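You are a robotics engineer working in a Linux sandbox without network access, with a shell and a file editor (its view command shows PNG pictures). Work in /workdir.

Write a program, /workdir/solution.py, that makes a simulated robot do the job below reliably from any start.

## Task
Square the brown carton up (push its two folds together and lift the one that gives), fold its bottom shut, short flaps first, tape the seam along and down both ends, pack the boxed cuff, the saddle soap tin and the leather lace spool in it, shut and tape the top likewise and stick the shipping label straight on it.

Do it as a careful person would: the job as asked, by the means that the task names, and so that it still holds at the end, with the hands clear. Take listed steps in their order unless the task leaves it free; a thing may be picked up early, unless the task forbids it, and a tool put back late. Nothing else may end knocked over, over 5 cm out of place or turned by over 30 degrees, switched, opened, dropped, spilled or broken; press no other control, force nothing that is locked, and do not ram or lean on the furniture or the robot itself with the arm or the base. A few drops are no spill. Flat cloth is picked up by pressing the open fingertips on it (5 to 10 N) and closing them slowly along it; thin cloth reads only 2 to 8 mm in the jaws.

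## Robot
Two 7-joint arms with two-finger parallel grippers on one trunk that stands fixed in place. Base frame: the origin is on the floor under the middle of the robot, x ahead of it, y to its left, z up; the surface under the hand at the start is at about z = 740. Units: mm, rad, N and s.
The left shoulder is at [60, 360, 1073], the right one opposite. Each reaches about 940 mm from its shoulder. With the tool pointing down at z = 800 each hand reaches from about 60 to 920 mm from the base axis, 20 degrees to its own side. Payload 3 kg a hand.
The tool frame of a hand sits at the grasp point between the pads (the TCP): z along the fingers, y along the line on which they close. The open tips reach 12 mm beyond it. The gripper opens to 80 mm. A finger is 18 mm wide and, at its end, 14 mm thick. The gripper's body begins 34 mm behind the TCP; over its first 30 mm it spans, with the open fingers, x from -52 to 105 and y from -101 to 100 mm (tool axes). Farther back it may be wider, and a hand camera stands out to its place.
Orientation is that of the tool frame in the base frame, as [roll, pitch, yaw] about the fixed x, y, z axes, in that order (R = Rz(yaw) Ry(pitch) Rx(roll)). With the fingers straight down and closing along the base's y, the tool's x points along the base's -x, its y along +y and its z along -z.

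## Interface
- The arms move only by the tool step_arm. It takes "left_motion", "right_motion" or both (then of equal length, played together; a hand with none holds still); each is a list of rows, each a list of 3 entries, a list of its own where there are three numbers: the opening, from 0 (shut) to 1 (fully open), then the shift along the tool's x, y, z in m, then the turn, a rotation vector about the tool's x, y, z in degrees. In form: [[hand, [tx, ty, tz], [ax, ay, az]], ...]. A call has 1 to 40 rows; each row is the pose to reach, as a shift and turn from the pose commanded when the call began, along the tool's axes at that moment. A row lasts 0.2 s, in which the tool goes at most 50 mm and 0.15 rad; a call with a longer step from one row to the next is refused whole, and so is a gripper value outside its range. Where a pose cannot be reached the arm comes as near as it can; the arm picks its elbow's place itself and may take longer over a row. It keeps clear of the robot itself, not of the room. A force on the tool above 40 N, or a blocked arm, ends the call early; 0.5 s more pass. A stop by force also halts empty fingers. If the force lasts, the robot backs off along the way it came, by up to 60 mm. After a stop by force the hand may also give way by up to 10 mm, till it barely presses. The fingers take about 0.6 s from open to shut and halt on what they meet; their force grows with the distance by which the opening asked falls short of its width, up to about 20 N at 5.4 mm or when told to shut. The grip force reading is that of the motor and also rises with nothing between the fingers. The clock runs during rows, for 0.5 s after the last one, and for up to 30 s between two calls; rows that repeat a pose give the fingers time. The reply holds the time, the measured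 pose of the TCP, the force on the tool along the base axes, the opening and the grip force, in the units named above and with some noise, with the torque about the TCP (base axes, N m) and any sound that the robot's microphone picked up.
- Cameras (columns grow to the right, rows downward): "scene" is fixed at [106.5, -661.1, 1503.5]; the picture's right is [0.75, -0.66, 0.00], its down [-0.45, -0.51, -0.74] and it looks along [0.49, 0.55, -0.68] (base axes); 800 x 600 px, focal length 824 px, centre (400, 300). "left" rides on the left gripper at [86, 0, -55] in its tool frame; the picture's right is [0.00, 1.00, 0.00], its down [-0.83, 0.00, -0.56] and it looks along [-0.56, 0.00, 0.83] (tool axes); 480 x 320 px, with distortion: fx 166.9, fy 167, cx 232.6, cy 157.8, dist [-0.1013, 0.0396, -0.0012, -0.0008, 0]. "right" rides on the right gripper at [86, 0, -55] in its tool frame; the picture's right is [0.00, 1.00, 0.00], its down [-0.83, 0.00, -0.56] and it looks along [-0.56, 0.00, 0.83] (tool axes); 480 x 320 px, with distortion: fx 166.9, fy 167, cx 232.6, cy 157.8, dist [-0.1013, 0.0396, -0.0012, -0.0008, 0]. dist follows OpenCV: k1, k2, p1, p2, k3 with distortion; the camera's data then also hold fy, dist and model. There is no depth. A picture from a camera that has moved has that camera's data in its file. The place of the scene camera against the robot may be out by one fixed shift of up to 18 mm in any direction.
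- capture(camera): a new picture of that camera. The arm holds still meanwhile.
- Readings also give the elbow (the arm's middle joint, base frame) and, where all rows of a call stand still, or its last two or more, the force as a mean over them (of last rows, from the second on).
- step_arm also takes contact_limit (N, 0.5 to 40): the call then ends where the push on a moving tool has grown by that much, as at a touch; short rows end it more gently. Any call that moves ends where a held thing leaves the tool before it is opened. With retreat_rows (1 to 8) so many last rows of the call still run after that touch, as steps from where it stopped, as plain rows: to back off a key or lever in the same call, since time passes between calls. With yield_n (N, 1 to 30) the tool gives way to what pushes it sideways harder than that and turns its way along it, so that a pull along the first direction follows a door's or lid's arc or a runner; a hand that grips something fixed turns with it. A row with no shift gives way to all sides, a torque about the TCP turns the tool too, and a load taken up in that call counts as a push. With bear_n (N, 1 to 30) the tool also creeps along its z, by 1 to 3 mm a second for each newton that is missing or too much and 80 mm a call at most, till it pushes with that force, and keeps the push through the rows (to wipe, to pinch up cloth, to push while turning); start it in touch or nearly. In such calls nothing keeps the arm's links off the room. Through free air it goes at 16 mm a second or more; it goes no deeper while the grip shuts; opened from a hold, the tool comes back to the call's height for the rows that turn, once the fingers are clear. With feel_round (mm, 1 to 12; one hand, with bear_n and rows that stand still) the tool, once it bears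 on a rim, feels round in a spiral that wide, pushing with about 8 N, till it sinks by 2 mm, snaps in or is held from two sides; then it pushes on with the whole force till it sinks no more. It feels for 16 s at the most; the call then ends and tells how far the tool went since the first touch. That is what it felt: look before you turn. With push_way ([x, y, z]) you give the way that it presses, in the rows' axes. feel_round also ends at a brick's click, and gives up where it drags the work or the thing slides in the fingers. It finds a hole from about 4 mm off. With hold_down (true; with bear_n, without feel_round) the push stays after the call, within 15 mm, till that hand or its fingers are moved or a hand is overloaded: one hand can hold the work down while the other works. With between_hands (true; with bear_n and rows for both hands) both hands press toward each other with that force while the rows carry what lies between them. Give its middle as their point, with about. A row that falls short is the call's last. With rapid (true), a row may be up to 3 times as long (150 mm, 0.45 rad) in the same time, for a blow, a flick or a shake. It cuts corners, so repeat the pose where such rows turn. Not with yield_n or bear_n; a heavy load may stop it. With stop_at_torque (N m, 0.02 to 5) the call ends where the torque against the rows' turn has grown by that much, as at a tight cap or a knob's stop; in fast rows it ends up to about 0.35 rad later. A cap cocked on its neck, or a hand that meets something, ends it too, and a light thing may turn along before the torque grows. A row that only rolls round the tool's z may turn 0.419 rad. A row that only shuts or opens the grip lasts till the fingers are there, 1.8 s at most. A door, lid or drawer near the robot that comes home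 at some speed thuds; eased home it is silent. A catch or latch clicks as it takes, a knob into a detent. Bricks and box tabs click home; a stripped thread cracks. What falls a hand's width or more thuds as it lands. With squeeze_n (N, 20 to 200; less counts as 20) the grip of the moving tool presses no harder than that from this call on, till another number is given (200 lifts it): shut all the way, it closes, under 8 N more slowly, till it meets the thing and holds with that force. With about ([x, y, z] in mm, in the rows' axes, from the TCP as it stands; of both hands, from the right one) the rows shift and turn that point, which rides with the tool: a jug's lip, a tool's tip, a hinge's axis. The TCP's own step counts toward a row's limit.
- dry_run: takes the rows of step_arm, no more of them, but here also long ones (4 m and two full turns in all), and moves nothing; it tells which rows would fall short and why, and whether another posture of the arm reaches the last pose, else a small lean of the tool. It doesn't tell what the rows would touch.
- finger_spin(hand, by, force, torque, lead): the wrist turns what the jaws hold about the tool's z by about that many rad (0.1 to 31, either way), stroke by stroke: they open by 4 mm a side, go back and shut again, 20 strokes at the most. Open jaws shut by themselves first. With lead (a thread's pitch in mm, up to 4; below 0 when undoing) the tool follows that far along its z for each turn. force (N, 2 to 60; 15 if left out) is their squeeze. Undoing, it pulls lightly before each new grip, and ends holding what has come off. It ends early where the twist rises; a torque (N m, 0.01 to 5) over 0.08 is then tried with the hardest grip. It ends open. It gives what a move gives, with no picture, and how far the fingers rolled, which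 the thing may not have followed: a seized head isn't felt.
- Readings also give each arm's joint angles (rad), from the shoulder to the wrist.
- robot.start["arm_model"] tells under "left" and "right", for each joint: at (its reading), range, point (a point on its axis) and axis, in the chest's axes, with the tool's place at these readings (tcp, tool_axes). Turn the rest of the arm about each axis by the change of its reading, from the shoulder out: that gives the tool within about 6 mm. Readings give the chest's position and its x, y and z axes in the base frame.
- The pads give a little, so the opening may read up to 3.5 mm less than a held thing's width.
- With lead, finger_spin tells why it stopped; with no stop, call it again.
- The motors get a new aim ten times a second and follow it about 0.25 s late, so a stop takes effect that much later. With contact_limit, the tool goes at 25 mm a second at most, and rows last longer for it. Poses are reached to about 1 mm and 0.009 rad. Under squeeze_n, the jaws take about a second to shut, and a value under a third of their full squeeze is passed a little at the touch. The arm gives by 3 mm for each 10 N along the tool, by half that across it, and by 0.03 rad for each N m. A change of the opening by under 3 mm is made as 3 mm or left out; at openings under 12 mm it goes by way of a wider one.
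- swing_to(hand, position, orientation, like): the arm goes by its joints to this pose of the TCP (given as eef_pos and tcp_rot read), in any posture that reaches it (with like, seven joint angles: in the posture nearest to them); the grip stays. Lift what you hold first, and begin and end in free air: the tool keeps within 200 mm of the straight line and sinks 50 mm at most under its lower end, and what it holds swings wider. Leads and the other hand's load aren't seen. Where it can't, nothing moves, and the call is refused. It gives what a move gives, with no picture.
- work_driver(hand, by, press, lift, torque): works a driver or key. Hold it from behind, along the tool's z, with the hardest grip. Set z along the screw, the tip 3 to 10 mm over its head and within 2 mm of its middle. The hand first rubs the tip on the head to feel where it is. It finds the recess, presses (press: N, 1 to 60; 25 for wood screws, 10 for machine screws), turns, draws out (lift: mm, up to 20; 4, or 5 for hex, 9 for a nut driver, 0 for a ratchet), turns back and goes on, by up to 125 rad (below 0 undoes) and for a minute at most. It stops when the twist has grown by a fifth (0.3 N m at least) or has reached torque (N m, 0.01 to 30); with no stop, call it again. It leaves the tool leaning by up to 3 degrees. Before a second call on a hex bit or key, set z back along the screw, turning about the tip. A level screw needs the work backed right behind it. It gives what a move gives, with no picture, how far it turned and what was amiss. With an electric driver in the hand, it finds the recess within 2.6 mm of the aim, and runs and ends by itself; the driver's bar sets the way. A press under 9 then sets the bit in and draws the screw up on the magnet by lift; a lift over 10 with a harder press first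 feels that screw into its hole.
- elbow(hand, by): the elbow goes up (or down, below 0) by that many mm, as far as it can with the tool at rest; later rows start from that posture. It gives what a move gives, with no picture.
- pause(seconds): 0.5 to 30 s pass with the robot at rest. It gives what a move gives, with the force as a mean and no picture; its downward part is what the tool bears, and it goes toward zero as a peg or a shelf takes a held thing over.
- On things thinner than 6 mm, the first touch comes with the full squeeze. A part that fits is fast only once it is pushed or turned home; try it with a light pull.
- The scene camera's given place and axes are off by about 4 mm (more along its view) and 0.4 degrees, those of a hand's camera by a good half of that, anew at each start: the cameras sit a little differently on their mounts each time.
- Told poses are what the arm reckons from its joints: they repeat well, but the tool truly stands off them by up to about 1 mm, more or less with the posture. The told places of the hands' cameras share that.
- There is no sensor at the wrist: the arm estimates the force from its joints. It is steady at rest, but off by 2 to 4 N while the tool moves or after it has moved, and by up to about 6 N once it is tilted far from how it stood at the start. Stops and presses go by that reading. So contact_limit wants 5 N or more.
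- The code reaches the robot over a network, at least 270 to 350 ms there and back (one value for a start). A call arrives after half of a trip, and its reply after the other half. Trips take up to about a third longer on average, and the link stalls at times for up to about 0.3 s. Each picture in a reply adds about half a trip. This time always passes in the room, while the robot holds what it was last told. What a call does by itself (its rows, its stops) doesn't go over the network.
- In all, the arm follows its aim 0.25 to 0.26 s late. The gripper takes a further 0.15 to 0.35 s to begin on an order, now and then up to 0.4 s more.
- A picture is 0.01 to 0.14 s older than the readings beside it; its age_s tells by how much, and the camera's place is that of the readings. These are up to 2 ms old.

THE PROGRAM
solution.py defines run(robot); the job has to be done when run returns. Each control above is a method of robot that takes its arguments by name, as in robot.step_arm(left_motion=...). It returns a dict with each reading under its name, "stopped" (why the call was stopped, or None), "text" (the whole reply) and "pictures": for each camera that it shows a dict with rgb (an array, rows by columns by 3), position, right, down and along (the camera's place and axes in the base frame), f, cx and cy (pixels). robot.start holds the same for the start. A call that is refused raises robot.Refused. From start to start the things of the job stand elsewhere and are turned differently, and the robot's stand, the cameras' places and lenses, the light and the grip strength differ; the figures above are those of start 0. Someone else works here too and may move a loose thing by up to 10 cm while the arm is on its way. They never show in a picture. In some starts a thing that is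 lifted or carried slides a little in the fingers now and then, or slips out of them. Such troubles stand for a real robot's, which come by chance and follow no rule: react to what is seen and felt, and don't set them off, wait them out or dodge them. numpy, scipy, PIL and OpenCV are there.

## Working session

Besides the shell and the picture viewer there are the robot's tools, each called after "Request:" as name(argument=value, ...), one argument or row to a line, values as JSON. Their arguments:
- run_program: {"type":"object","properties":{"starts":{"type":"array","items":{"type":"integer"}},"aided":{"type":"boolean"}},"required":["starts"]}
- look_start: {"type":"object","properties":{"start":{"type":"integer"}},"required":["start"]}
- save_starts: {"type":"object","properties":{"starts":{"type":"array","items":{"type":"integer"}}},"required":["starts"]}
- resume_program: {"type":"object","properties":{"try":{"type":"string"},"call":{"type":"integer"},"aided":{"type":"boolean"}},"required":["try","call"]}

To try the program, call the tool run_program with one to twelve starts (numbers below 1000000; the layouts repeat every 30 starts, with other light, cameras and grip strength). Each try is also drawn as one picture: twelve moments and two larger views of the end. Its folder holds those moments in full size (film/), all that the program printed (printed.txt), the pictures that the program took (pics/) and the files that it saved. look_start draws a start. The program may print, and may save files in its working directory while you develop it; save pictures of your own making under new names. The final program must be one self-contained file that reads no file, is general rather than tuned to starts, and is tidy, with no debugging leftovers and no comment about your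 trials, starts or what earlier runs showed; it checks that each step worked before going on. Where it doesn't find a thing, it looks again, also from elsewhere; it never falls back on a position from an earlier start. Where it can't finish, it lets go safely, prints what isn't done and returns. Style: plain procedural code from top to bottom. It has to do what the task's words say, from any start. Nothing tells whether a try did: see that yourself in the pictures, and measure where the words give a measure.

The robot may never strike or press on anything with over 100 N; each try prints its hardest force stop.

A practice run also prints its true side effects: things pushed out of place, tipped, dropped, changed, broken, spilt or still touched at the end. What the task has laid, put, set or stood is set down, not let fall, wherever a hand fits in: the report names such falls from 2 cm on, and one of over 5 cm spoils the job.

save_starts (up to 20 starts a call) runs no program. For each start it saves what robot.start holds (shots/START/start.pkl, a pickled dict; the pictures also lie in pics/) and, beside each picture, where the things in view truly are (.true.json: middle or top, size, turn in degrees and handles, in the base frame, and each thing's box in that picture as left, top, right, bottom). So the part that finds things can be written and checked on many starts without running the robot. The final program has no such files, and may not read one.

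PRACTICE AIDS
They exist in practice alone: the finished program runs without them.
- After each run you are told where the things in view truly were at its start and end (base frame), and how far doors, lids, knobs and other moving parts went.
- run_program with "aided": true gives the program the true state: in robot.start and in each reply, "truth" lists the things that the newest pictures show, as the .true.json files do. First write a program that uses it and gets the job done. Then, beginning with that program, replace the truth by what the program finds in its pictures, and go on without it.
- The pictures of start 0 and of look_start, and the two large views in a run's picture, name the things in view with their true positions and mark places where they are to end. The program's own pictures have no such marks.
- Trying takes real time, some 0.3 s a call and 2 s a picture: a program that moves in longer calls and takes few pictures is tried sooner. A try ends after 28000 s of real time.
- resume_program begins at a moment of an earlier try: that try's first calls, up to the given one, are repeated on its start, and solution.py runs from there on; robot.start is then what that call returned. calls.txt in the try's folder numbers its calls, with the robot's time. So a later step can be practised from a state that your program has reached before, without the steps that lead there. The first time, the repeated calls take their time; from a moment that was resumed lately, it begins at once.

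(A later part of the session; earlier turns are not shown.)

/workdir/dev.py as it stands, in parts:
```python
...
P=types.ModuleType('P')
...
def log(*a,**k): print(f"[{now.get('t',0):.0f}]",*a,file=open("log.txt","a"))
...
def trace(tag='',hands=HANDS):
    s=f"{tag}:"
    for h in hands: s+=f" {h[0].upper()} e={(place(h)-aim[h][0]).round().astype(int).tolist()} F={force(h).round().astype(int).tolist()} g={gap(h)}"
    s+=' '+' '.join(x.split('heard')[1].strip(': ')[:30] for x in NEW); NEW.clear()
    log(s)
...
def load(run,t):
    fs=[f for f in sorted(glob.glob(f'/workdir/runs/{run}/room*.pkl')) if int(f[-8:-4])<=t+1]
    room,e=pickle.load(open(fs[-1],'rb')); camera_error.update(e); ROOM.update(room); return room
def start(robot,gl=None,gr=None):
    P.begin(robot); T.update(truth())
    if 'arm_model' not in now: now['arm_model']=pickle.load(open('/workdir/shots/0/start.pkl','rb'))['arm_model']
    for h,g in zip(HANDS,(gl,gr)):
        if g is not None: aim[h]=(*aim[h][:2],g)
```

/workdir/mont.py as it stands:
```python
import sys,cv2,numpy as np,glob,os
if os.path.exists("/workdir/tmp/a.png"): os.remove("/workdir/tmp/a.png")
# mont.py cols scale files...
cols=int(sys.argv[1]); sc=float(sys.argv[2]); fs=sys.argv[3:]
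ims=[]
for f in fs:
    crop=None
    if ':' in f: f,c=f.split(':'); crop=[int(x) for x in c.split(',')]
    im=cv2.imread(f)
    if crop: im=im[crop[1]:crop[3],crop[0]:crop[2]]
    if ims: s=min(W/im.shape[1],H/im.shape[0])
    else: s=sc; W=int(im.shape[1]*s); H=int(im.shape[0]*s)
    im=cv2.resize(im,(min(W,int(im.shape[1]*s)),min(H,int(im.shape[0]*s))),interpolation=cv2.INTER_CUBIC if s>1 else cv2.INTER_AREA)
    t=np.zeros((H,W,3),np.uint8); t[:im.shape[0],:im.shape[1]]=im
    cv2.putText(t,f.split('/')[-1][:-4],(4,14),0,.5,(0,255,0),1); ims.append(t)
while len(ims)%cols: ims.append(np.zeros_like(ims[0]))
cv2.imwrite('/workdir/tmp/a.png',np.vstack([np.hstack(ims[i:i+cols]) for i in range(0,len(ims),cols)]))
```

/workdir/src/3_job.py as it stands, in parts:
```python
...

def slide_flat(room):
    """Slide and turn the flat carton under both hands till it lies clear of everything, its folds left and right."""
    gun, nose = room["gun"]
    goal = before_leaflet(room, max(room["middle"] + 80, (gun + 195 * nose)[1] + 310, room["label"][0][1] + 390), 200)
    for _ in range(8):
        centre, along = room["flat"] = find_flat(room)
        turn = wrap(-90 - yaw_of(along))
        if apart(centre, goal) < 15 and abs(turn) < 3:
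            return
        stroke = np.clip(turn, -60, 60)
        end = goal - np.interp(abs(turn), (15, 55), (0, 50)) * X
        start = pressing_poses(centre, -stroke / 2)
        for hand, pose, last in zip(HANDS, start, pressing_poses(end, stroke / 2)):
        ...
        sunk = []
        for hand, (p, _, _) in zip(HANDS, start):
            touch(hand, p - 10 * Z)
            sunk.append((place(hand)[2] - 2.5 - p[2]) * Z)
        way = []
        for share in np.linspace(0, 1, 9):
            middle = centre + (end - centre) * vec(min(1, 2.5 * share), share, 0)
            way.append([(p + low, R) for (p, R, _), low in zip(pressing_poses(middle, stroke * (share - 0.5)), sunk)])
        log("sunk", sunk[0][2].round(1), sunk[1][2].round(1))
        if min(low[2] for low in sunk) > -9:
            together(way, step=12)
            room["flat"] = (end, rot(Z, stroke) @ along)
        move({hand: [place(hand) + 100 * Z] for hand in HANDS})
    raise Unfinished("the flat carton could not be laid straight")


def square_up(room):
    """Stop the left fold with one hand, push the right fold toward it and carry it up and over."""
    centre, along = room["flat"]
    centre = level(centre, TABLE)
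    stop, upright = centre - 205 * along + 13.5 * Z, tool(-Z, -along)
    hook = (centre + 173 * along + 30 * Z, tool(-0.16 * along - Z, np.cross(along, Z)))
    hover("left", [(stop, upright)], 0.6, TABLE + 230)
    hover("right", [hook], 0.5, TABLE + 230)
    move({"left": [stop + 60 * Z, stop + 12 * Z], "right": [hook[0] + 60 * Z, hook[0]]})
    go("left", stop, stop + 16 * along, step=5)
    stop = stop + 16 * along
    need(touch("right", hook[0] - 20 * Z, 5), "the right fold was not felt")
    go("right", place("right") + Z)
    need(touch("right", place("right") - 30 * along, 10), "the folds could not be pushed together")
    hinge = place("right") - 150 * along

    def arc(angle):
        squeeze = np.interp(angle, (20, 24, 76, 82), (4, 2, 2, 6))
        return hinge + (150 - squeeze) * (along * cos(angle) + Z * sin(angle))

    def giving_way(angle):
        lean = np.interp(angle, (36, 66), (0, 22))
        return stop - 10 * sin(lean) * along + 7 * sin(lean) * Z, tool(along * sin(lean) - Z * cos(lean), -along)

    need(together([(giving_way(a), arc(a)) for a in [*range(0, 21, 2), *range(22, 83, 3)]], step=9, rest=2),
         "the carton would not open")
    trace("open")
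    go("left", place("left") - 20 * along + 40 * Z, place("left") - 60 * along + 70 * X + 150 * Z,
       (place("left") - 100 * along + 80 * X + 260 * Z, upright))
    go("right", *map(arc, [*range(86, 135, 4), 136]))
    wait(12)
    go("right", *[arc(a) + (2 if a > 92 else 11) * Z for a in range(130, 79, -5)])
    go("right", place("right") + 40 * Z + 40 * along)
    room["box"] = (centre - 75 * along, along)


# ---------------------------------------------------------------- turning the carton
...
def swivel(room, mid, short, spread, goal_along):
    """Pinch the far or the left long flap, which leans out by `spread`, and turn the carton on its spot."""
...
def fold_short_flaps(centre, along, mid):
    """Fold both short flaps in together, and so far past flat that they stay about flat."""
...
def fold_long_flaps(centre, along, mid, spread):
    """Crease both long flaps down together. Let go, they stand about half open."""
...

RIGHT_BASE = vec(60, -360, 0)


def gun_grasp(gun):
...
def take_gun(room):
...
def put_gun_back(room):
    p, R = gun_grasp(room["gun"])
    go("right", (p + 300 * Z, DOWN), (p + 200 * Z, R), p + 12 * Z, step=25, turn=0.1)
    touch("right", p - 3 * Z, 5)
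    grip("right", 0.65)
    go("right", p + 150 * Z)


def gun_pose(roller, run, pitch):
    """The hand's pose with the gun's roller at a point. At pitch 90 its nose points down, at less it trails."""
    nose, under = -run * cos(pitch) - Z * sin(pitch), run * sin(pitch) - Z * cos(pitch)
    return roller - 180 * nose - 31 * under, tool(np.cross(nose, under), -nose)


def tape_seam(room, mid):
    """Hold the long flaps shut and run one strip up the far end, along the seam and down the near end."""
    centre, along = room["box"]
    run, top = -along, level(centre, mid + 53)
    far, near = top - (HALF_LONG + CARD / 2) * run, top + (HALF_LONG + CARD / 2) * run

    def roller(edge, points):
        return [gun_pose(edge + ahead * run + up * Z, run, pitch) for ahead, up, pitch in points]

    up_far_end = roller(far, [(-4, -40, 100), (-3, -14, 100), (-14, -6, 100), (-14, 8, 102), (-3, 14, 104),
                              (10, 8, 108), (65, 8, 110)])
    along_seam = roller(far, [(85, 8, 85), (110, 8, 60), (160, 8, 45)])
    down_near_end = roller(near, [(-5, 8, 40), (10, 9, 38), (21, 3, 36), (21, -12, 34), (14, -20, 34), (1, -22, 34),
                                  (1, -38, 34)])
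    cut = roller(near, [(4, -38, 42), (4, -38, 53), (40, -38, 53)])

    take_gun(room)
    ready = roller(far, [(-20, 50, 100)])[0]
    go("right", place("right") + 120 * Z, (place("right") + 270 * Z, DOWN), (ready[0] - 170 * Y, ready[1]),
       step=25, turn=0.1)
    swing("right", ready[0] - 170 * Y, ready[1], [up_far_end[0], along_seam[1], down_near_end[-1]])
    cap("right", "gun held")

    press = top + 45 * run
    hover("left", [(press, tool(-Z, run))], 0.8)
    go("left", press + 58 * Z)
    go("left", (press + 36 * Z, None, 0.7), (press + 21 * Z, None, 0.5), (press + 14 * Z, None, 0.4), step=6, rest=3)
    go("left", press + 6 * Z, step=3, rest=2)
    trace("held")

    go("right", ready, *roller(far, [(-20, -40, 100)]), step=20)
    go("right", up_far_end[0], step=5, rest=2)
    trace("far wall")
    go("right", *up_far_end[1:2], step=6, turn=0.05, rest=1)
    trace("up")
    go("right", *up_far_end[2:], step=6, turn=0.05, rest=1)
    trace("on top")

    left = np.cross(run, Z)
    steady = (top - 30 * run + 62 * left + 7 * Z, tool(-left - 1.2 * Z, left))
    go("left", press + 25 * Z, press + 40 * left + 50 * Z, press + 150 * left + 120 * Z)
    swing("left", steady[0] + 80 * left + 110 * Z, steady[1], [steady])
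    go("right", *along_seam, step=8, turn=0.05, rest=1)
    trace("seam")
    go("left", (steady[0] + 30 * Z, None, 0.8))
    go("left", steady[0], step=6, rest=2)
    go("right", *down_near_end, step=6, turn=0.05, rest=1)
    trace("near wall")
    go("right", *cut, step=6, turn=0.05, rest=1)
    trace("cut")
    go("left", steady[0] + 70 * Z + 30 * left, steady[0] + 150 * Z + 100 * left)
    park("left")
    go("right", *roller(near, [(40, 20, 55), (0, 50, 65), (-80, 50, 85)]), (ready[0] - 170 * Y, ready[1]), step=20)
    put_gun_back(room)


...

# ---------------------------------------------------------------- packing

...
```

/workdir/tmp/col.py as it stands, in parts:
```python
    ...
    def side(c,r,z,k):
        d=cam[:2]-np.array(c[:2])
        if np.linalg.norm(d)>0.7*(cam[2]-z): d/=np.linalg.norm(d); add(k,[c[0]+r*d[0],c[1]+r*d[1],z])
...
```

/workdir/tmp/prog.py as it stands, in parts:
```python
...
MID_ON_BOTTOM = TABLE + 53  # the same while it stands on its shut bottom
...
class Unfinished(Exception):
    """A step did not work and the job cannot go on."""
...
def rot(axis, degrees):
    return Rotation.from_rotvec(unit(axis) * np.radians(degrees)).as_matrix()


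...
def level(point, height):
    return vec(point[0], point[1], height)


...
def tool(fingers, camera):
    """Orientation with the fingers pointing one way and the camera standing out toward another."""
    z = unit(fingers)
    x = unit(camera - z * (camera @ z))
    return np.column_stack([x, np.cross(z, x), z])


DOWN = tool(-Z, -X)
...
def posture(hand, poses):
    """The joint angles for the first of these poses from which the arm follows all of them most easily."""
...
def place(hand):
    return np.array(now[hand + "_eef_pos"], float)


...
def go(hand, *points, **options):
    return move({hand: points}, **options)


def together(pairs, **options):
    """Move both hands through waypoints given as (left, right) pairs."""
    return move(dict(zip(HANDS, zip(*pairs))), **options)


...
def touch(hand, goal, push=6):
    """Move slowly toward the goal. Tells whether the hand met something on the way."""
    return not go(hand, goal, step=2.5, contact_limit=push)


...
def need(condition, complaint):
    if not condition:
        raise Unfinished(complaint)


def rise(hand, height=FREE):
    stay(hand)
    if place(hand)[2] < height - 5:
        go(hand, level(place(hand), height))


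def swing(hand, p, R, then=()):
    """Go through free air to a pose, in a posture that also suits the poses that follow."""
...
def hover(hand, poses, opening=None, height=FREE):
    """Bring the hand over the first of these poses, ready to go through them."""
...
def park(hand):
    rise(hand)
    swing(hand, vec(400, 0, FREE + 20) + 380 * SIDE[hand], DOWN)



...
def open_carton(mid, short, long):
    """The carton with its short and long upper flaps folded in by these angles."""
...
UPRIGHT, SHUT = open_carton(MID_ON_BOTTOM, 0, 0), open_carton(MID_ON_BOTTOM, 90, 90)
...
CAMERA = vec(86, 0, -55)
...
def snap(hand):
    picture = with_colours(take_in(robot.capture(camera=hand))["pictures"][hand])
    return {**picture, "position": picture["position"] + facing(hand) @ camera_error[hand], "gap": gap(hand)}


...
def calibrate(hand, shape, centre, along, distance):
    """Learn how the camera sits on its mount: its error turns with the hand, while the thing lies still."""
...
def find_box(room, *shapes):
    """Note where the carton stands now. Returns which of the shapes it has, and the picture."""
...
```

```bash
cd /workdir; cut -c1-200 runs/085_start36/log.txt | sed -n 14,75p | sed 's/\.  /. /g; s/\[ /[/g'; python mont.py 2 1.6 runs/085_start36/v0[5-9]*.png
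```

```text
[450] see gun [437. -348.] 78.5 err [0.9 -1.6] -0.5 
[454]   q ['take_gun:1115'] l [0.4 0.1 0.1 1.7 0.2 1.6 0.5] el[173  301 1374] r [0. -0.3  0.  2.8  0.  0.6 -1.3] el[ 57 -358 1400]
[456]   q ['take_gun:1115'] l [0.4 0.1 0.1 1.7 0.2 1.6 0.5] el[173  301 1374] r [0. -0.3  0.  2.8  0.  0.6 -1.3] el[ 58 -358 1400]
[457]   q ['take_gun:1116'] l [0.4 0.1 0.1 1.7 0.2 1.6 0.5] el[173  301 1374] r [0. -0.2  0.  2.8  0.  0.5 -1.3] el[ 87 -357 1398]
[457]   q ['find_gun:613'] l [0.4 0.1 0.1 1.7 0.2 1.6 0.5] el[173  301 1374] r [0. -0.2  0.  2.8  0.  0.5 -1.3] el[ 87 -357 1398]
[457] see gun [436. -347.] 78.5 err [-0.7 -0.6] -0.5 
[459]   q ['take_gun:1121'] l [0.4 0.1 0.1 1.7 0.2 1.6 0.5] el[173  301 1374] r [0.  0.1  0.  2.8 -0.  0.3 -1.3] el[169 -357 1381]
[462]   q ['take_gun:1121'] l [0.4 0.1 0.1 1.7 0.2 1.6 0.5] el[173  301 1374] r [0.  0.3  0.  2.8 -0.  0.1 -1.3] el[231 -356 1351]
[464]   q ['grip:229'] l [0.4 0.1 0.1 1.7 0.2 1.6 0.5] el[173  301 1374] r [0.  0.3 -0.  2.8 -0.  0.1 -1.3] el[232 -355 1351]
[466]   q ['take_gun:1124'] l [0.4 0.1 0.1 1.7 0.2 1.6 0.5] el[173  301 1374] r [0.  0.2  0.  2.8 -0.1  0.2 -1.3] el[198 -357 1369]
[475]   q ['tape_seam:1163'] l [0.4 0.1 0.1 1.7 0.2 1.6 0.5] el[173  301 1374] r [-0.2  0.3  0.2  1.9  1.4  1.5  1. ] el[219 -365 1358]
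[476]   q ['tape_seam:1163'] l [0.4 0.1 0.1 1.7 0.2 1.6 0.5] el[173  301 1374] r [-0.1  0.3  0.3  2.  1.6  1.4  1.1] el[223 -361 1356]
[477]   q ['tape_seam:1165'] l [0.4 0.1 0.1 1.7 0.2 1.6 0.5] el[173  301 1374] r [0.1 0.3 0. 1.9 1.6 1.5 1.1] el[221 -345 1357]
[477]   q ['tape_seam:1166'] l [0.4 0.1 0.1 1.7 0.2 1.6 0.5] el[173  301 1374] r [0.1 0.3 0. 1.9 1.6 1.5 1.1] el[221 -345 1357]
[480]   q ['tape_seam:1169'] l [0.6 -0.3  0.1  2.4  0.  1.1  0.7] el[ 51  361 1399] r [0.1 0.3 0. 1.9 1.6 1.5 1.1] el[221 -345 1357]
[482]   q ['tape_seam:1169'] l [0.6 -0.3  0.1  2.3  0.  1.1  0.7] el[ 52  361 1399] r [0.1 0.3 0. 1.9 1.6 1.5 1.1] el[221 -345 1357]
[483]   q ['tape_seam:1170'] l [0.6 -0.1  0.1  2.5  0.  0.8  0.7] el[ 88  333 1397] r [0.1 0.3 0. 1.9 1.6 1.5 1.1] el[221 -345 1357]
[486]   q ['tape_seam:1171'] l [0.6 -0.1  0.1  2.5  0.  0.7  0.7] el[110  318 1393] r [0.1 0.3 0. 1.9 1.6 1.5 1.1] el[221 -345 1357]
[488]   q ['tape_seam:1172'] l [0.6 -0.  0.1  2.5  0.  0.6  0.7] el[113  315 1392] r [0.1 0.3 0. 1.9 1.6 1.5 1.1] el[221 -345 1357]
[488] held: L e=[1, 0, 5] F=[-3, 1, 15] g=31.7 R e=[-1, 0, 0] F=[2, 0, -4] g=21.8 
[492]   q ['tape_seam:1175'] l [0.6 -0.  0.1  2.5  0.  0.6  0.7] el[113  315 1392] r [0.3 0.5 0.2 1.8 1.8 1.2 1. ] el[276 -288 1307]
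[494]   q ['tape_seam:1176'] l [0.6 -0.  0.1  2.5  0.  0.6  0.7] el[113  315 1392] r [0.3 0.5 0.2 1.8 1.8 1.2 0.9] el[268 -290 1315]
[494] far wall: L e=[1, 0, 5] F=[-4, 0, 15] g=32.0 R e=[1, -2, 0] F=[8, -1, -7] g=22.1 rip
[496]   q ['tape_seam:1178'] l [0.6 -0.  0.1  2.5  0.  0.6  0.7] el[113  315 1392] r [0.3 0.4 0.2 1.8 1.8 1.2 0.9] el[257 -293 1324]
[496] up: L e=[1, 0, 5] F=[-4, 0, 15] g=32.0 R e=[2, -1, 0] F=[8, -2, -8] g=22.1 rip
[501]   q ['tape_seam:1180'] l [0.6 -0.  0.1  2.5  0.  0.6  0.7] el[113  315 1392] r [0.2 0.3 0.2 2. 1.8 1.2 1.1] el[229 -299 1346]
[501] on top: L e=[1, 0, 5] F=[-3, 0, 15] g=32.0 R e=[-1, 0, 2] F=[2, -1, 0] g=21.8 rip, rip
[503]   q ['tape_seam:1185'] l [0.5 -0.5 -0.1  2.6 -0.1  1.  0.4] el[  0  406 1391] r [0.2 0.3 0.2 2. 1.8 1.2 1.1] el[229 -299 1346]
[507]   q ['tape_seam:1186'] l [0.1 -0.2 -0.  2.5  0.9  1. -2. ] el[ 65  360 1400] r [0.2 0.3 0.2 2. 1.8 1.2 1.1] el[229 -299 1346]
[516]   q ['tape_seam:1187'] l [0.1 -0.2 -0.  2.5  0.9  1. -2. ] el[ 65  360 1400] r [0.5 -0.3  0.4  2.7  2.3  1.1 -0.3] el[ 26 -343 1397]
[516] seam: L e=[0, 0, 0] F=[-1, 0, 1] g=32.3 R e=[-1, 0, 2] F=[2, 1, 4] g=21.8 rip, rip, rip, rip
[517]   q ['tape_seam:1189'] l [0.3 -0.  0.1  2.5  1.1  0.8 -2.1] el[127  335 1392] r [0.5 -0.3  0.4  2.7  2.3  1.1 -0.3] el[ 26 -343 1397]
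[520]   q ['tape_seam:1190'] l [0.3  0.  0.1  2.5  1.1  0.7 -2.2] el[145  330 1387] r [0.5 -0.3  0.4  2.7  2.3  1.1 -0.3] el[ 26 -343 1397]
[527]   q ['tape_seam:1191'] l [0.3  0.  0.1  2.5  1.2  0.7 -2.2] el[145  329 1387] r [0.5 -0.2  0.5  2.9  2.6  1.2 -0.6] el[ 32 -328 1397]
[527] cramped right ['tape_seam:1191'] [0.5 -0.2  0.5  2.9  2.6  1.2 -0.6] wall 508
[527] near wall: L e=[3, 0, 7] F=[-1, 0, 17] g=64.4 R e=[-4, 0, 0] F=[-7, 0, -3] g=21.8 rip, rip, rip
[531]   q ['tape_seam:1193'] l [0.3  0.  0.1  2.5  1.2  0.7 -2.2] el[145  329 1387] r [0.6 -0.4  0.5  2.9  2.6  1.1 -0.2] el[  4 -352 1395]
[531] cramped right ['tape_seam:1193'] [0.6 -0.4  0.5  2.9  2.6  1.1 -0.2] wall 484
[531] cut: L e=[3, 0, 7] F=[-1, 0, 18] g=64.4 R e=[-1, 0, 0] F=[1, -2, -6] g=21.8 snap
[533]   q ['tape_seam:1195'] l [0.1 -0.3 -0.  2.5  0.8  1.1 -1.9] el[ 43  366 1399] r [0.6 -0.4  0.5  2.9  2.6  1.1 -0.2] el[  4 -352 1395]
[533] cramped right ['tape_seam:1195'] [0.6 -0.4  0.5  2.9  2.6  1.1 -0.2] wall 484
[536]   q ['park:276'] l [-0.1 -0.7 -0.  2.6  0.  1.2 -0.1] el[-75  352 1370] r [0.6 -0.4  0.5  2.9  2.6  1.1 -0.2] el[  4 -352 1395]
[536] cramped right ['park:276', 'tape_seam:1196'] [0.6 -0.4  0.5  2.9  2.6  1.1 -0.2] wall 484
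[543]   q ['tape_seam:1197'] l [-0.1 -0.7 -0.  2.6  0.  1.2 -0.1] el[-75  352 1370] r [0.2  0.3 -0.1  2.  1.7  1.5  1.1] el[220 -339 1357]
[552]   q ['put_gun_back:1133'] l [-0.1 -0.7 -0.  2.6  0.  1.2 -0.1] el[-75  352 1370] r [0.4 -0.2 -0.4  2.8 -0.1  0.5 -1.2] el[ 86 -383 1398]
[554]   q ['put_gun_back:1133'] l [-0.1 -0.7 -0.  2.6  0.  1.2 -0.1] el[-75  352 1370] r [0.3  0.3 -0.2  2.8  0.4  0.1 -1.6] el[216 -322 1357]
[556]   q ['touch:234'] l [-0.1 -0.7 -0.  2.6  0.  1.2 -0.1] el[-75  352 1370] r [0.3  0.3 -0.2  2.7  0.5  0.1 -1.7] el[231 -322 1349]
[559]   q ['grip:229'] l [-0.1 -0.7 -0.  2.6  0.  1.2 -0.1] el[-75  352 1370] r [0.3  0.3 -0.2  2.7  0.5  0.1 -1.7] el[231 -320 1349]
[561]   q ['put_gun_back:1136'] l [-0.1 -0.7 -0.  2.6  0.  1.2 -0.1] el[-75  352 1370] r [0.5 -0.3 -0.5  2.8 -0.2  0.6 -1.2] el[ 67 -400 1397]
[561] ['heard: rip', 'heard: rip', 'heard: rip, rip', 'heard: rip, rip, rip, rip', 'heard: rip, rip, rip', 'heard: snap']
[562]   q ['rise:249'] l [-0.1 -0.7 -0.  2.6  0.  1.2 -0.1] el[-75  352 1370] r [0.4 -0.6 -0.4  2.6 -0.2  1.1 -1.1] el[-26 -434 1379]
[565]   q ['park:276'] l [-0.1 -0.7 -0.  2.6  0.  1.2 -0.1] el[-75  352 1370] r [-0.1 -0.7 -0.  2.6  0.  1.2 -0.1] el[-76 -353 1370]
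[568]   q ['find_box:628'] l [0.4 0.1 0.1 1.7 0.1 1.6 0.5] el[172  303 1374] r [-0.1 -0.7 -0.  2.6  0.  1.2 -0.1] el[-76 -353 1370]
[570]   q ['find_box:628'] l [0.4 0.1 0.1 1.7 0.1 1.6 0.5] el[172  303 1374] r [-0.1 -0.7 -0.  2.6  0.  1.2 -0.1] el[-76 -353 1370]
[571]   q ['find_box:628'] l [0.4 0.1 0.1 1.7 0.1 1.6 0.5] el[172  303 1374] r [-0.1 -0.7 -0.  2.6  0.  1.2 -0.1] el[-76 -353 1370]
[571]   q ['find_box:628'] l [0.4 0.1 0.1 1.7 0.1 1.6 0.5] el[172  303 1374] r [-0.1 -0.7 -0.  2.6  0.  1.2 -0.1] el[-76 -353 1370]
[571] box 0 [(np.float32(0.83), 308)]
[571] see box [461. 72.] 1.2 err [0.1 0.4] 0.1 bbf=90 bw=93 fbf=90 lbf=93 lw=87 rbf=91 rtf=0 rw=87
[574]   q [] l [0.8 -0.5  0.  2.4  0.2  1.4  0.7] el[ 11  410 1392] r [-0.1 -0.7 -0.  2.6  0.  1.2 -0.1] el[-76 -353 1370]
[575]   q [] l [0.8 -0.5  0.  2.4  0.2  1.4  0.7] el[ 12  409 1392] r [-0.1 -0.7 -0.  2.6  0.  1.2 -0.1] el[-76 -353 1370]
[575]   q [] l [0.8 -0.5  0.  2.4  0.2  1.4  0.7] el[ 12  409 1392] r [-0.1 -0.7 -0.  2.6  0.  1.2 -0.1] el[-76 -353 1370]
[577]   q [] l [0.8 -0.3 -0.  2.4  0.2  1.4  0.7] el[ 44  380 1399] r [-0.1 -0.7 -0.  2.6  0.  1.2 -0.1] el[-76 -353 1370]
```

View /workdir/tmp/a.png

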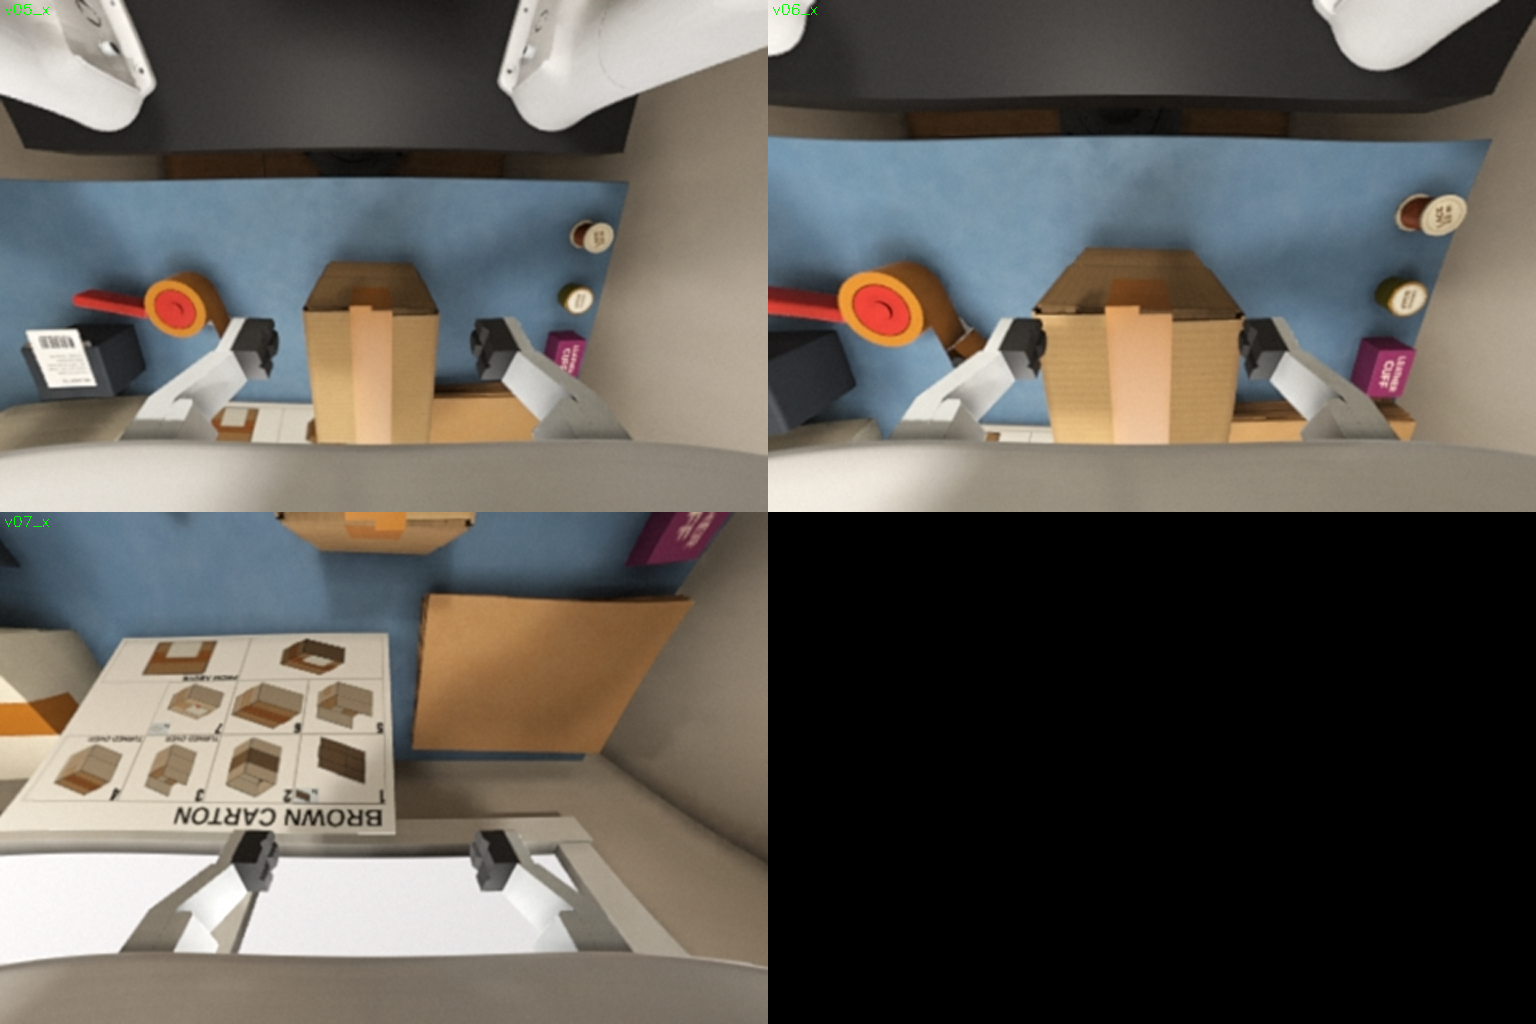

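```bash
cd /workdir; python - <<'E'
s=open('src/3_job.py').read()
s=s.replace('''    go("right", (p + 300 * Z, DOWN), (p + 200 * Z, R), p + 12 * Z, step=25, turn=0.1)
    touch("right", p - 3 * Z, 5)
''','''    go("right", (p + 300 * Z, DOWN), (p + 200 * Z, R), step=25, turn=0.1)
    swing("right", p + 200 * Z, R, [(p, R)])
    need(go("right", p + 12 * Z, step=25), "the tape gun could not be lowered")
    touch("right", p - 3 * Z, 5)
''')
open('src/3_job.py','w').write(s)
E
cat > solution.py <<'E'
import sys; sys.path.insert(0,'/workdir')
import dev; from dev import *
def run(robot):
    start(robot,1,1); room=load('084_start36',990)
    P.tape_seam(room,MID_ON_BOTTOM); log(heard)
    P.park('right'); P.find_box(room,SHUT)
    c,a=room['box']
    for d in (-1,1):
        for pitch in (0,15):
            t=level(c+d*110*a,MID_ON_BOTTOM+25)
            eye=t+d*120*X+170*Z
            R=rot(Y,(19 if d>0 else -20)+d*pitch)@DOWN
            p=eye-R@CAMERA
            log(d,pitch,p.round(),P.posture('left',[(p,R)]))
            P.hover('left',[(p,R)],1); P.go('left',p,rest=1); P.snap('left')
E
```

```text
(no output)
```

Request:
resume_program(
  try="084_start36",
  call=440,
  aided=true,
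)

```text
start 36: the program crashed; ended at 1155 s after 67 calls; force stops 0; side effects: none; picture: runs/086_start36/film.png
truly, at the start (base frame, mm): brown carton middle [400.0, -5.0, 742.0], turned -90.0 degrees; boxed cuff middle [530.0, 195.0, 758.0], turned -54.0 degrees; brown carton inside top [355.0, -5.0, 818.0], turned -90.0 degrees; saddle soap tin middle [503.0, 327.0, 753.0], turned 15.0 degrees; leather lace spool middle [398.0, 284.0, 758.0], turned -162.0 degrees; shipping label middle [510.0, -465.0, 815.0], turned -90.0 degrees; carton leaflet middle [769.0, -115.0, 873.0], turned -90.0 degrees; brown carton back top flap middle [489.0, -155.0, 751.0], turned to 0.0 degrees (shut 90.0, open 0.0); brown carton right top flap middle [485.0, -185.0, 744.0], turned to -0.0 degrees (shut 90.0, open 0.0); brown carton left top flap middle [485.0, 25.0, 748.0], turned to 0.0 degrees (shut 90.0, open 0.0); label feeder middle [536.0, -465.0, 777.0], turned -90.0 degrees; brown carton left wall middle [400.0, 25.0, 748.0], turned to 2.0 degrees (shut 90.0, open 0.0); card bundle middle [740.0, 325.0, 761.0], turned -90.0 degrees; brown carton front top flap middle [489.0, -5.0, 742.0], turned to 0.0 degrees (shut 90.0, open 0.0); brown carton back wall middle [400.0, -155.0, 751.0], turned to 178.0 degrees (shut 90.0, open 0.0); brown carton right wall middle [400.0, -185.0, 744.0], turned to 2.0 degrees (shut 90.0, open 0.0)
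truly, at the end (base frame, mm): brown carton middle [465.0, -6.0, 792.0], turned 180.0 degrees; shipping label middle [510.0, -465.0, 815.0], turned -90.0 degrees; carton leaflet middle [769.0, -115.0, 873.0], turned -90.0 degrees; red tape gun middle [428.0, -300.0, 769.0], turned 78.0 degrees; brown carton front top flap middle [466.0, 32.0, 843.0], turned to 90.3 degrees (shut 90.0, open 0.0); brown carton back top flap middle [460.0, 109.0, 843.0], turned to 90.4 degrees (shut 90.0, open 0.0); label feeder middle [536.0, -465.0, 777.0], turned -90.0 degrees; brown carton back wall middle [460.0, 147.0, 792.0], turned to 92.5 degrees (shut 90.0, open 0.0); brown carton right top flap middle [394.0, 73.0, 837.0], turned to 93.5 degrees (shut 90.0, open 0.0); card bundle middle [740.0, 325.0, 761.0], turned -90.0 degrees
truly, parts that move: brown carton back top flap turns from 90 (shut) to 0 (open) degrees: 0 at the start, 0 to 90.4 on the way, 90.4 at the end; brown carton right top flap turns from 90 (shut) to 0 (open) degrees: -0 at the start, -0 to 93.6 on the way, 93.5 at the end; brown carton left top flap turns from 90 (shut) to 0 (open) degrees: 0 at the start, 0 to 149 on the way, 90.7 at the end; brown carton left wall turns from 90 (shut) to 0 (open) degrees: 2 at the start, 2 to 87.5 on the way, 87.5 at the end; brown carton front top flap turns from 90 (shut) to 0 (open) degrees: 0 at the start, -66.4 to 90.4 on the way, 90.3 at the end; brown carton back wall turns from 90 (shut) to 0 (open) degrees: 178 at the start, 92.5 to 178 on the way, 92.5 at the end; brown carton right wall turns from 90 (shut) to 0 (open) degrees: 2 at the start, 2 to 87.5 on the way, 87.5 at the end; brown carton back bottom flap turns from 90 (shut) to 0 (open) degrees: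 47 at the start, 47 to 90.4 on the way, 90 at the end
[1155] !! [] None [' far as the arm can: row 11 (row 11: the arm is stretched; short by 37.0 mm and 0.087 rad)']
Traceback (most recent call last):
  File "solution.py", line 15, in run
    P.hover('left',[(p,R)],1); P.go('left',p,rest=1); P.snap('left')
    ~~~~~~~^^^^^^^^^^^^^^^^^^
  File "prog.py", line 269, in hover
    swing(hand, level(p, max(height, p[2])), R, [pose[:2] for pose in poses])
    ~~~~~^^^^^^^^^^^^^^^^^^^^^^^^^^^^^^^^^^^^^^^^^^^^^^^^^^^^^^^^^^^^^^^^^^^^
  File "prog.py", line 262, in swing
    need(go(hand, (p, R)), f"the {hand} hand could not get to {p.round()}")
    ~~~~^^^^^^^^^^^^^^^^^^^^^^^^^^^^^^^^^^^^^^^^^^^^^^^^^^^^^^^^^^^^^^^^^^^
  File "prog.py", line 243, in need
    raise Unfinished(complaint)
P.Unfinished: the left hand could not get to [ 756.   69. 1080.]
```

```bash
cd /workdir; cut -c1-200 runs/086_start36/log.txt ; python mont.py 2 1.6 runs/086_start36/v0[4-9]*.png
```

```text
[991] handy [ 437. -343.  740.] 77.8104050098658 from [ 357. -523.  740.]
[997] see gun [ 357. -519.] 89.3 err [0.4 0. ] -0.7 
[1010] see gun [ 438. -345.] 78.1 err [ 1.2 -0.9] 0.1 
[1017] see gun [ 437. -344.] 78.2 err [-0.2 -0. ] 0.2 
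[1050] held: L e=[0, -1, 4] F=[-2, 0, 13] g=31.7 R e=[-1, 0, 0] F=[1, -2, -5] g=21.8 
[1056] far wall: L e=[0, -1, 4] F=[-3, 0, 13] g=32.0 R e=[2, -1, 2] F=[8, 0, -5] g=22.1 rip
[1058] up: L e=[0, -1, 4] F=[-3, 0, 13] g=32.0 R e=[2, -1, 2] F=[8, -1, -7] g=22.1 rip
[1062] on top: L e=[0, -1, 4] F=[-2, -1, 12] g=32.0 R e=[0, 0, 3] F=[2, -1, 2] g=21.8 rip, rip
[1079] seam: L e=[0, 0, 0] F=[-3, 1, 2] g=32.3 R e=[-1, 0, 2] F=[0, -1, 4] g=21.8 rip, rip, rip
[1090] cramped right ['tape_seam:1193'] [ 0.5  0.1  0.5  2.8  2.5  1.4 -0.9] wall 560
[1090] near wall: L e=[1, 1, 6] F=[-1, 2, 20] g=64.4 R e=[-5, 0, 0] F=[-7, 0, -3] g=22.1 rip, rip, rip
[1094] cramped right ['tape_seam:1195'] [ 0.5 -0.1  0.5  2.9  2.6  1.3 -0.4] wall 536
[1094] cut: L e=[1, 1, 6] F=[-1, 2, 20] g=64.4 R e=[-1, 0, 0] F=[1, 0, -6] g=21.8 snap
[1096] cramped right ['tape_seam:1197'] [ 0.5 -0.1  0.5  2.9  2.5  1.3 -0.4] wall 536
[1098] cramped right ['rise:249', 'park:275'] [ 0.5 -0.1  0.5  2.9  2.6  1.3 -0.4] wall 536
[1101] cramped right ['park:276', 'tape_seam:1198'] [ 0.5 -0.1  0.5  2.9  2.6  1.3 -0.4] wall 536
[1127] ['heard: rip', 'heard: rip', 'heard: rip, rip', 'heard: rip, rip, rip', 'heard: rip, rip, rip', 'heard: snap']
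[1137] box 0 [(np.float32(0.93), 306)]
[1137] see box [462.  71.] -0.6 err [-0.5  0.2] -0.4 btf=90 bw=92 ftf=90 ltf=91 lw=88 rtf=94 rw=88
[1137] -1 0 [332.  72. 966.] (np.float64(0.07154349312208806), array([ 0.9500657 , -0.36297231, -0.11129246,  2.81357214, -0.61370558,
        0.53419315,  1.35051287]))
[1143] -1 15 [334.  72. 992.] (np.float64(0.09209533022706635), array([ 0.92080225, -0.44361075, -0.03767624,  2.83552177, -1.00807851,
        0.57186352,  1.70771409]))
[1148] cramped left [] [ 0.9 -0.4 -0.   2.8 -1.   0.6  1.7] wall 215
[1148] 1 0 [756.  69. 908.] (np.float64(0.35760475389112983), array([0.34566429, 1.23121659, 0.05551356, 0.47926556, 0.06766027,
       1.71565482, 0.37345939]))
[1155] !! [] None [' far as the arm can: row 11 (row 11: the arm is stretched; short by 37.0 mm and 0.087 rad)']
```

View /workdir/tmp/a.png

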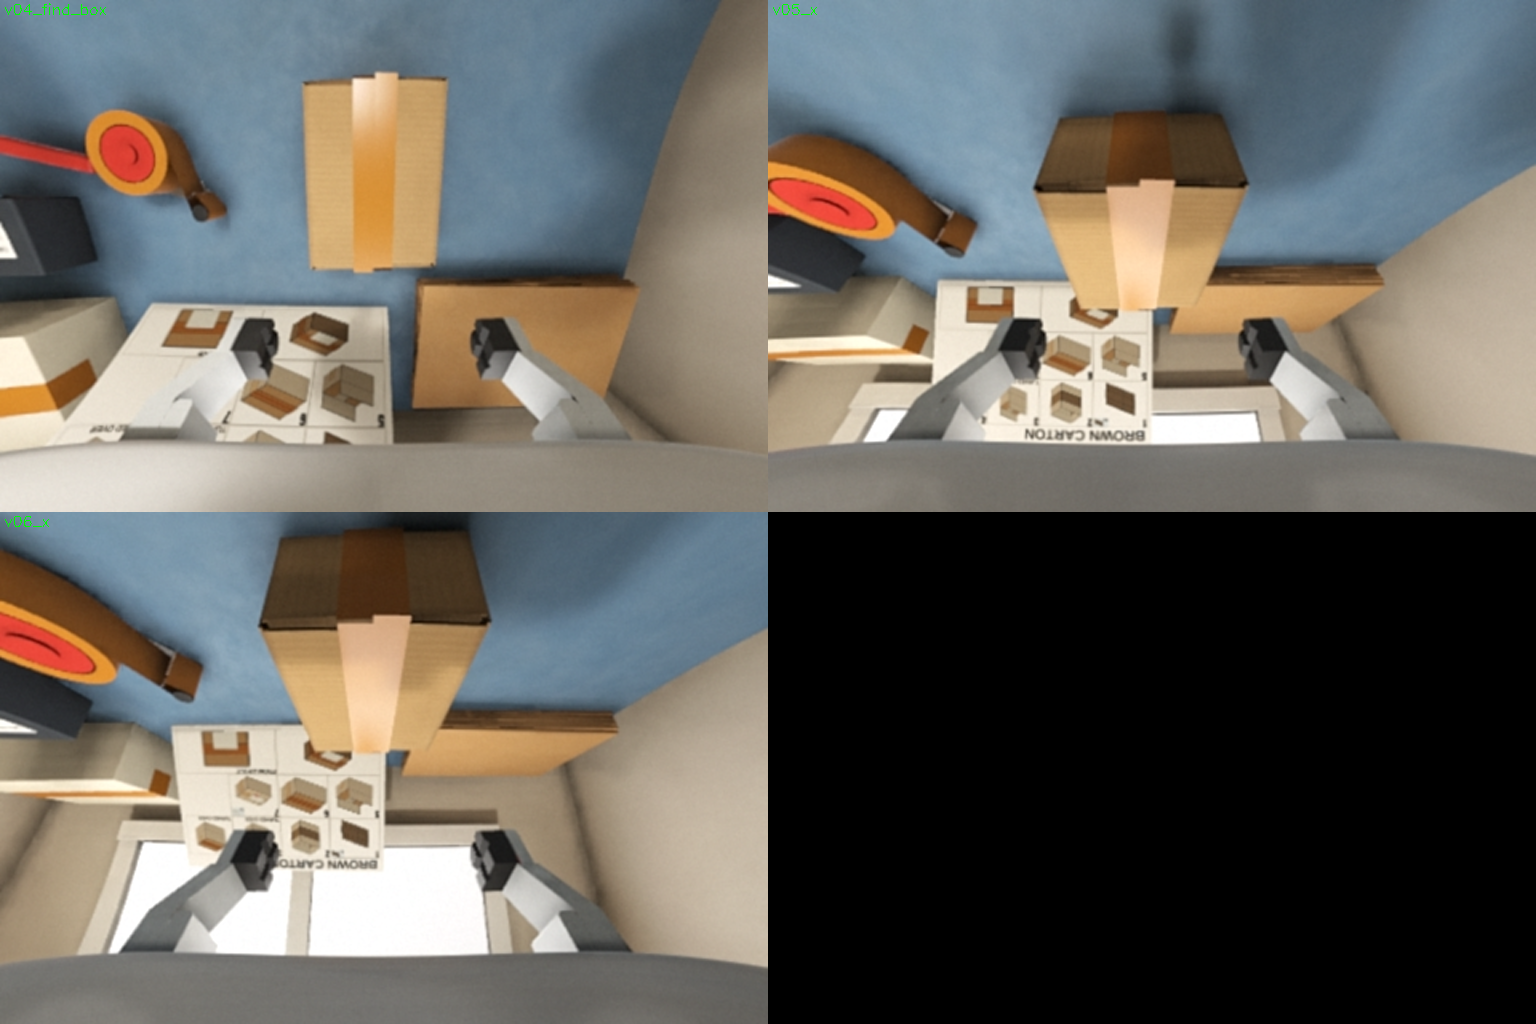

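```bash
cd /workdir; cp -r src tmp/src_086; python - <<'E'
s=open('src/3_job.py').read()
def rep(a,b,cnt=1):
    global s
    assert s.count(a)>=1,a
    s=s.replace(a,b)
# --- squaring with retry
rep('''def square_up(room):
    """Stop the left fold with one hand, push the right fold toward it and carry it up and over."""''',
'''def open_flat(room):
    """Stop the left fold with one hand, push the right fold toward it and carry it up and over."""''')
rep('''    go("left", stop, stop + 16 * along, step=5)
    stop = stop + 16 * along
    need(touch("right", hook[0] - 20 * Z, 5), "the right fold was not felt")
    go("right", place("right") + Z)
    need(touch("right", place("right") - 30 * along, 10), "the folds could not be pushed together")
    hinge''','''    if not (go("left", stop, stop + 16 * along, step=5) and touch("right", hook[0] - 20 * Z, 5)):
        return
    go("right", place("right") + Z)
    if not touch("right", place("right") - 30 * along, 10):
        return
    stop, hinge = stop + 16 * along, place("right") - 150 * along
    hinge''')
rep('''    hinge = place("right") - 150 * along
''','')
rep('''    need(together([(giving_way(a), arc(a)) for a in [*range(0, 21, 2), *range(22, 83, 3)]], step=9, rest=2),
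         "the carton would not open")
''','''    if not together([(giving_way(a), arc(a)) for a in [*range(0, 21, 2), *range(22, 83, 3)]], step=9, rest=2):
        return
''')
rep('''    room["box"] = (centre - 75 * along, along)

''','''

def square_up(room):
    """Open the flat carton into a tube that lies on the table."""
    slide_flat(room)
    calibrate("left", FLAT, *room["flat"], 440)
    for _ in range(4):
        slide_flat(room)
        open_flat(room)
        for hand in HANDS:
            rise(hand)
        centre, along = room["flat"]
        room["box"] = (centre - 50 * along, along)
        if find_box(room, LYING, FLAT)[0] is LYING:
            return
        room["flat"], room["box"] = room["box"], None
    raise Unfinished("the carton would not open")

''')
# --- taping
old=s[s.index('def tape_seam(room, mid):'):s.index('# ---------------------------------------------------------------- packing')]
new='''def tape_seam(room, mid):
    """Hold the long flaps shut and run one strip up the far end, along the seam and down the near end."""
    take_gun(room)
    go("right", place("right") + 120 * Z, (place("right") + 270 * Z, DOWN), step=25, turn=0.1)
    find_box(room, open_carton(mid, 92, 46), open_carton(mid, 90, 90))
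    centre, along = room["box"]
    top, left = level(centre, mid + 53), np.cross(Z, along)

    def roller(end, *points):
        """The roller so far past the far (1) or near (-1) end's edge and so high above it, at this pitch."""
        edge = top + end * (HALF_LONG + CARD / 2) * along
        return [gun_pose(edge - ahead * along + up * Z, -along, pitch) for ahead, up, pitch in points]

    ready, beside_far_end, on_far_end = roller(1, (-20, 50, 100), (-20, -40, 100), (-4, -40, 100))
    onto_seam = roller(1, (-14, -6, 100), (-14, 8, 102), (-3, 14, 104), (10, 8, 108), (65, 8, 110))
    along_seam = roller(1, (85, 8, 85), (110, 8, 60), (160, 8, 45))
    round_the_edge = roller(-1, (-5, 8, 40), (10, 9, 38), (21, 3, 36), (21, -12, 34), (14, -20, 34), (1, -22, 34))
    cut = roller(-1, (4, -38, 42), (4, -38, 53), (40, -38, 53))
    aside = (ready[0] - 170 * Y, ready[1])
    go("right", aside, step=25, turn=0.1)
    swing("right", *aside, [on_far_end, along_seam[1], cut[0]])
    cap("right", "gun held")

    press = top - 45 * along
    hover("left", [(press, tool(-Z, -along))], 0.8)
    go("left", press + 58 * Z)
    go("left", (press + 36 * Z, None, 0.7), (press + 21 * Z, None, 0.5), (press + 14 * Z, None, 0.4), step=6, rest=3)
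    go("left", press + 6 * Z, step=3, rest=2)
    trace("held")

    def roll(poses):
        go("right", *poses, step=4, turn=0.04, rest=3)

    go("right", ready, beside_far_end, step=20)
    roll([on_far_end])
    trace("far wall")
    roll(roller(1, (-3, -14, 100)))
    trace("up")
    roll(onto_seam)
    trace("on top")

    # The first stretch of tape holds the flaps. The left hand makes way and then steadies the carton from the side.
    steady = top + 30 * along + 62 * left + 7 * Z, tool(-left - 1.2 * Z, left)
    go("left", press + 25 * Z, press + 40 * left + 50 * Z, press + 150 * left + 120 * Z)
    swing("left", steady[0] + 80 * left + 110 * Z, steady[1], [steady])
    roll(along_seam)
    trace("seam")
    go("left", (steady[0] + 30 * Z, None, 0.8))
    go("left", steady[0], step=6, rest=2)
    roll(round_the_edge)
    trace("edge")
    roll(roller(-1, (1, -38, 34)))
    trace("near wall")
    roll(cut)
    trace("cut")
    go("left", steady[0] + 70 * Z + 30 * left, steady[0] + 150 * Z + 100 * left)
    park("left")
    go("right", *roller(-1, (40, 20, 55), (0, 50, 65), (-80, 50, 85)), aside, step=20)
    put_gun_back(room)


def flaps_stand(room, mid, wanted, otherwise):
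    """Tells whether the (short, long) flaps stand nearer to the wanted angles than to the others."""
    shapes = [open_carton(mid, *angles) for angles in (wanted, otherwise)]
    return find_box(room, *shapes)[0] is shapes[0]


def shut_and_tape(room, mid, spread):
    """Fold the four flaps that stand up, the short ones first, and tape them."""
    swivel(room, mid, 0, spread, Y)
    for _ in range(3):
        fold_short_flaps(*room["box"], mid)
        if flaps_stand(room, mid, (92, -spread), (0, -spread)):
            break
    else:
        raise Unfinished("the short flaps would not stay in")
    swivel(room, mid, 92, spread, X)
    for _ in range(3):
        fold_long_flaps(*room["box"], mid, spread)
        if flaps_stand(room, mid, (92, 46), (92, -spread)):
            break
    else:
        raise Unfinished("the long flaps would not fold")
    heard.clear()
    for _ in range(3):
        tape_seam(room, mid)
        log("sounds", " ".join(heard).count("rip"), " ".join(heard).count("snap"))
        if flaps_stand(room, mid, (90, 90), (92, 46)) and " ".join(heard).count("rip") >= RIPS:
            return
    raise Unfinished("the tape would not go on")


'''
s=s.replace(old,new)
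rep('''RIGHT_BASE = vec(60, -360, 0)
''','''RIGHT_BASE = vec(60, -360, 0)
RIPS = 11                   # the roll is heard once for every 30 mm of tape, this often for a seam and both ends
''')
rep('''        log("sunk", sunk[0][2].round(1), sunk[1][2].round(1))''','''        log("sunk", sunk[0][2].round(1), sunk[1][2].round(1), gap("left"), gap("right"))''')
rep('''        slide_flat(room)
        calibrate("left", FLAT, *room["flat"], 440)
        slide_flat(room)
        square_up(room)
''','''        square_up(room)
''')
open('src/3_job.py','w').write(s)
E
sed -n '/^def open_flat/,/^def square_up/p' src/3_job.py
```

```text
def open_flat(room):
    """Stop the left fold with one hand, push the right fold toward it and carry it up and over."""
    centre, along = room["flat"]
    centre = level(centre, TABLE)
    stop, upright = centre - 205 * along + 13.5 * Z, tool(-Z, -along)
    hook = (centre + 173 * along + 30 * Z, tool(-0.16 * along - Z, np.cross(along, Z)))
    hover("left", [(stop, upright)], 0.6, TABLE + 230)
    hover("right", [hook], 0.5, TABLE + 230)
    move({"left": [stop + 60 * Z, stop + 12 * Z], "right": [hook[0] + 60 * Z, hook[0]]})
    if not (go("left", stop, stop + 16 * along, step=5) and touch("right", hook[0] - 20 * Z, 5)):
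        return
    go("right", place("right") + Z)
    if not touch("right", place("right") - 30 * along, 10):
        return
    stop, hinge = stop + 16 * along, place("right") - 150 * along

    def arc(angle):
        squeeze = np.interp(angle, (20, 24, 76, 82), (4, 2, 2, 6))
        return hinge + (150 - squeeze) * (along * cos(angle) + Z * sin(angle))

    def giving_way(angle):
        lean = np.interp(angle, (36, 66), (0, 22))
        return stop - 10 * sin(lean) * along + 7 * sin(lean) * Z, tool(along * sin(lean) - Z * cos(lean), -along)

    if not together([(giving_way(a), arc(a)) for a in [*range(0, 21, 2), *range(22, 83, 3)]], step=9, rest=2):
        return
    trace("open")
    go("left", place("left") - 20 * along + 40 * Z, place("left") - 60 * along + 70 * X + 150 * Z,
       (place("left") - 100 * along + 80 * X + 260 * Z, upright))
    go("right", *map(arc, [*range(86, 135, 4), 136]))
    wait(12)
    go("right", *[arc(a) + (2 if a > 92 else 11) * Z for a in range(130, 79, -5)])
    go("right", place("right") + 40 * Z + 40 * along)


def square_up(room):
```

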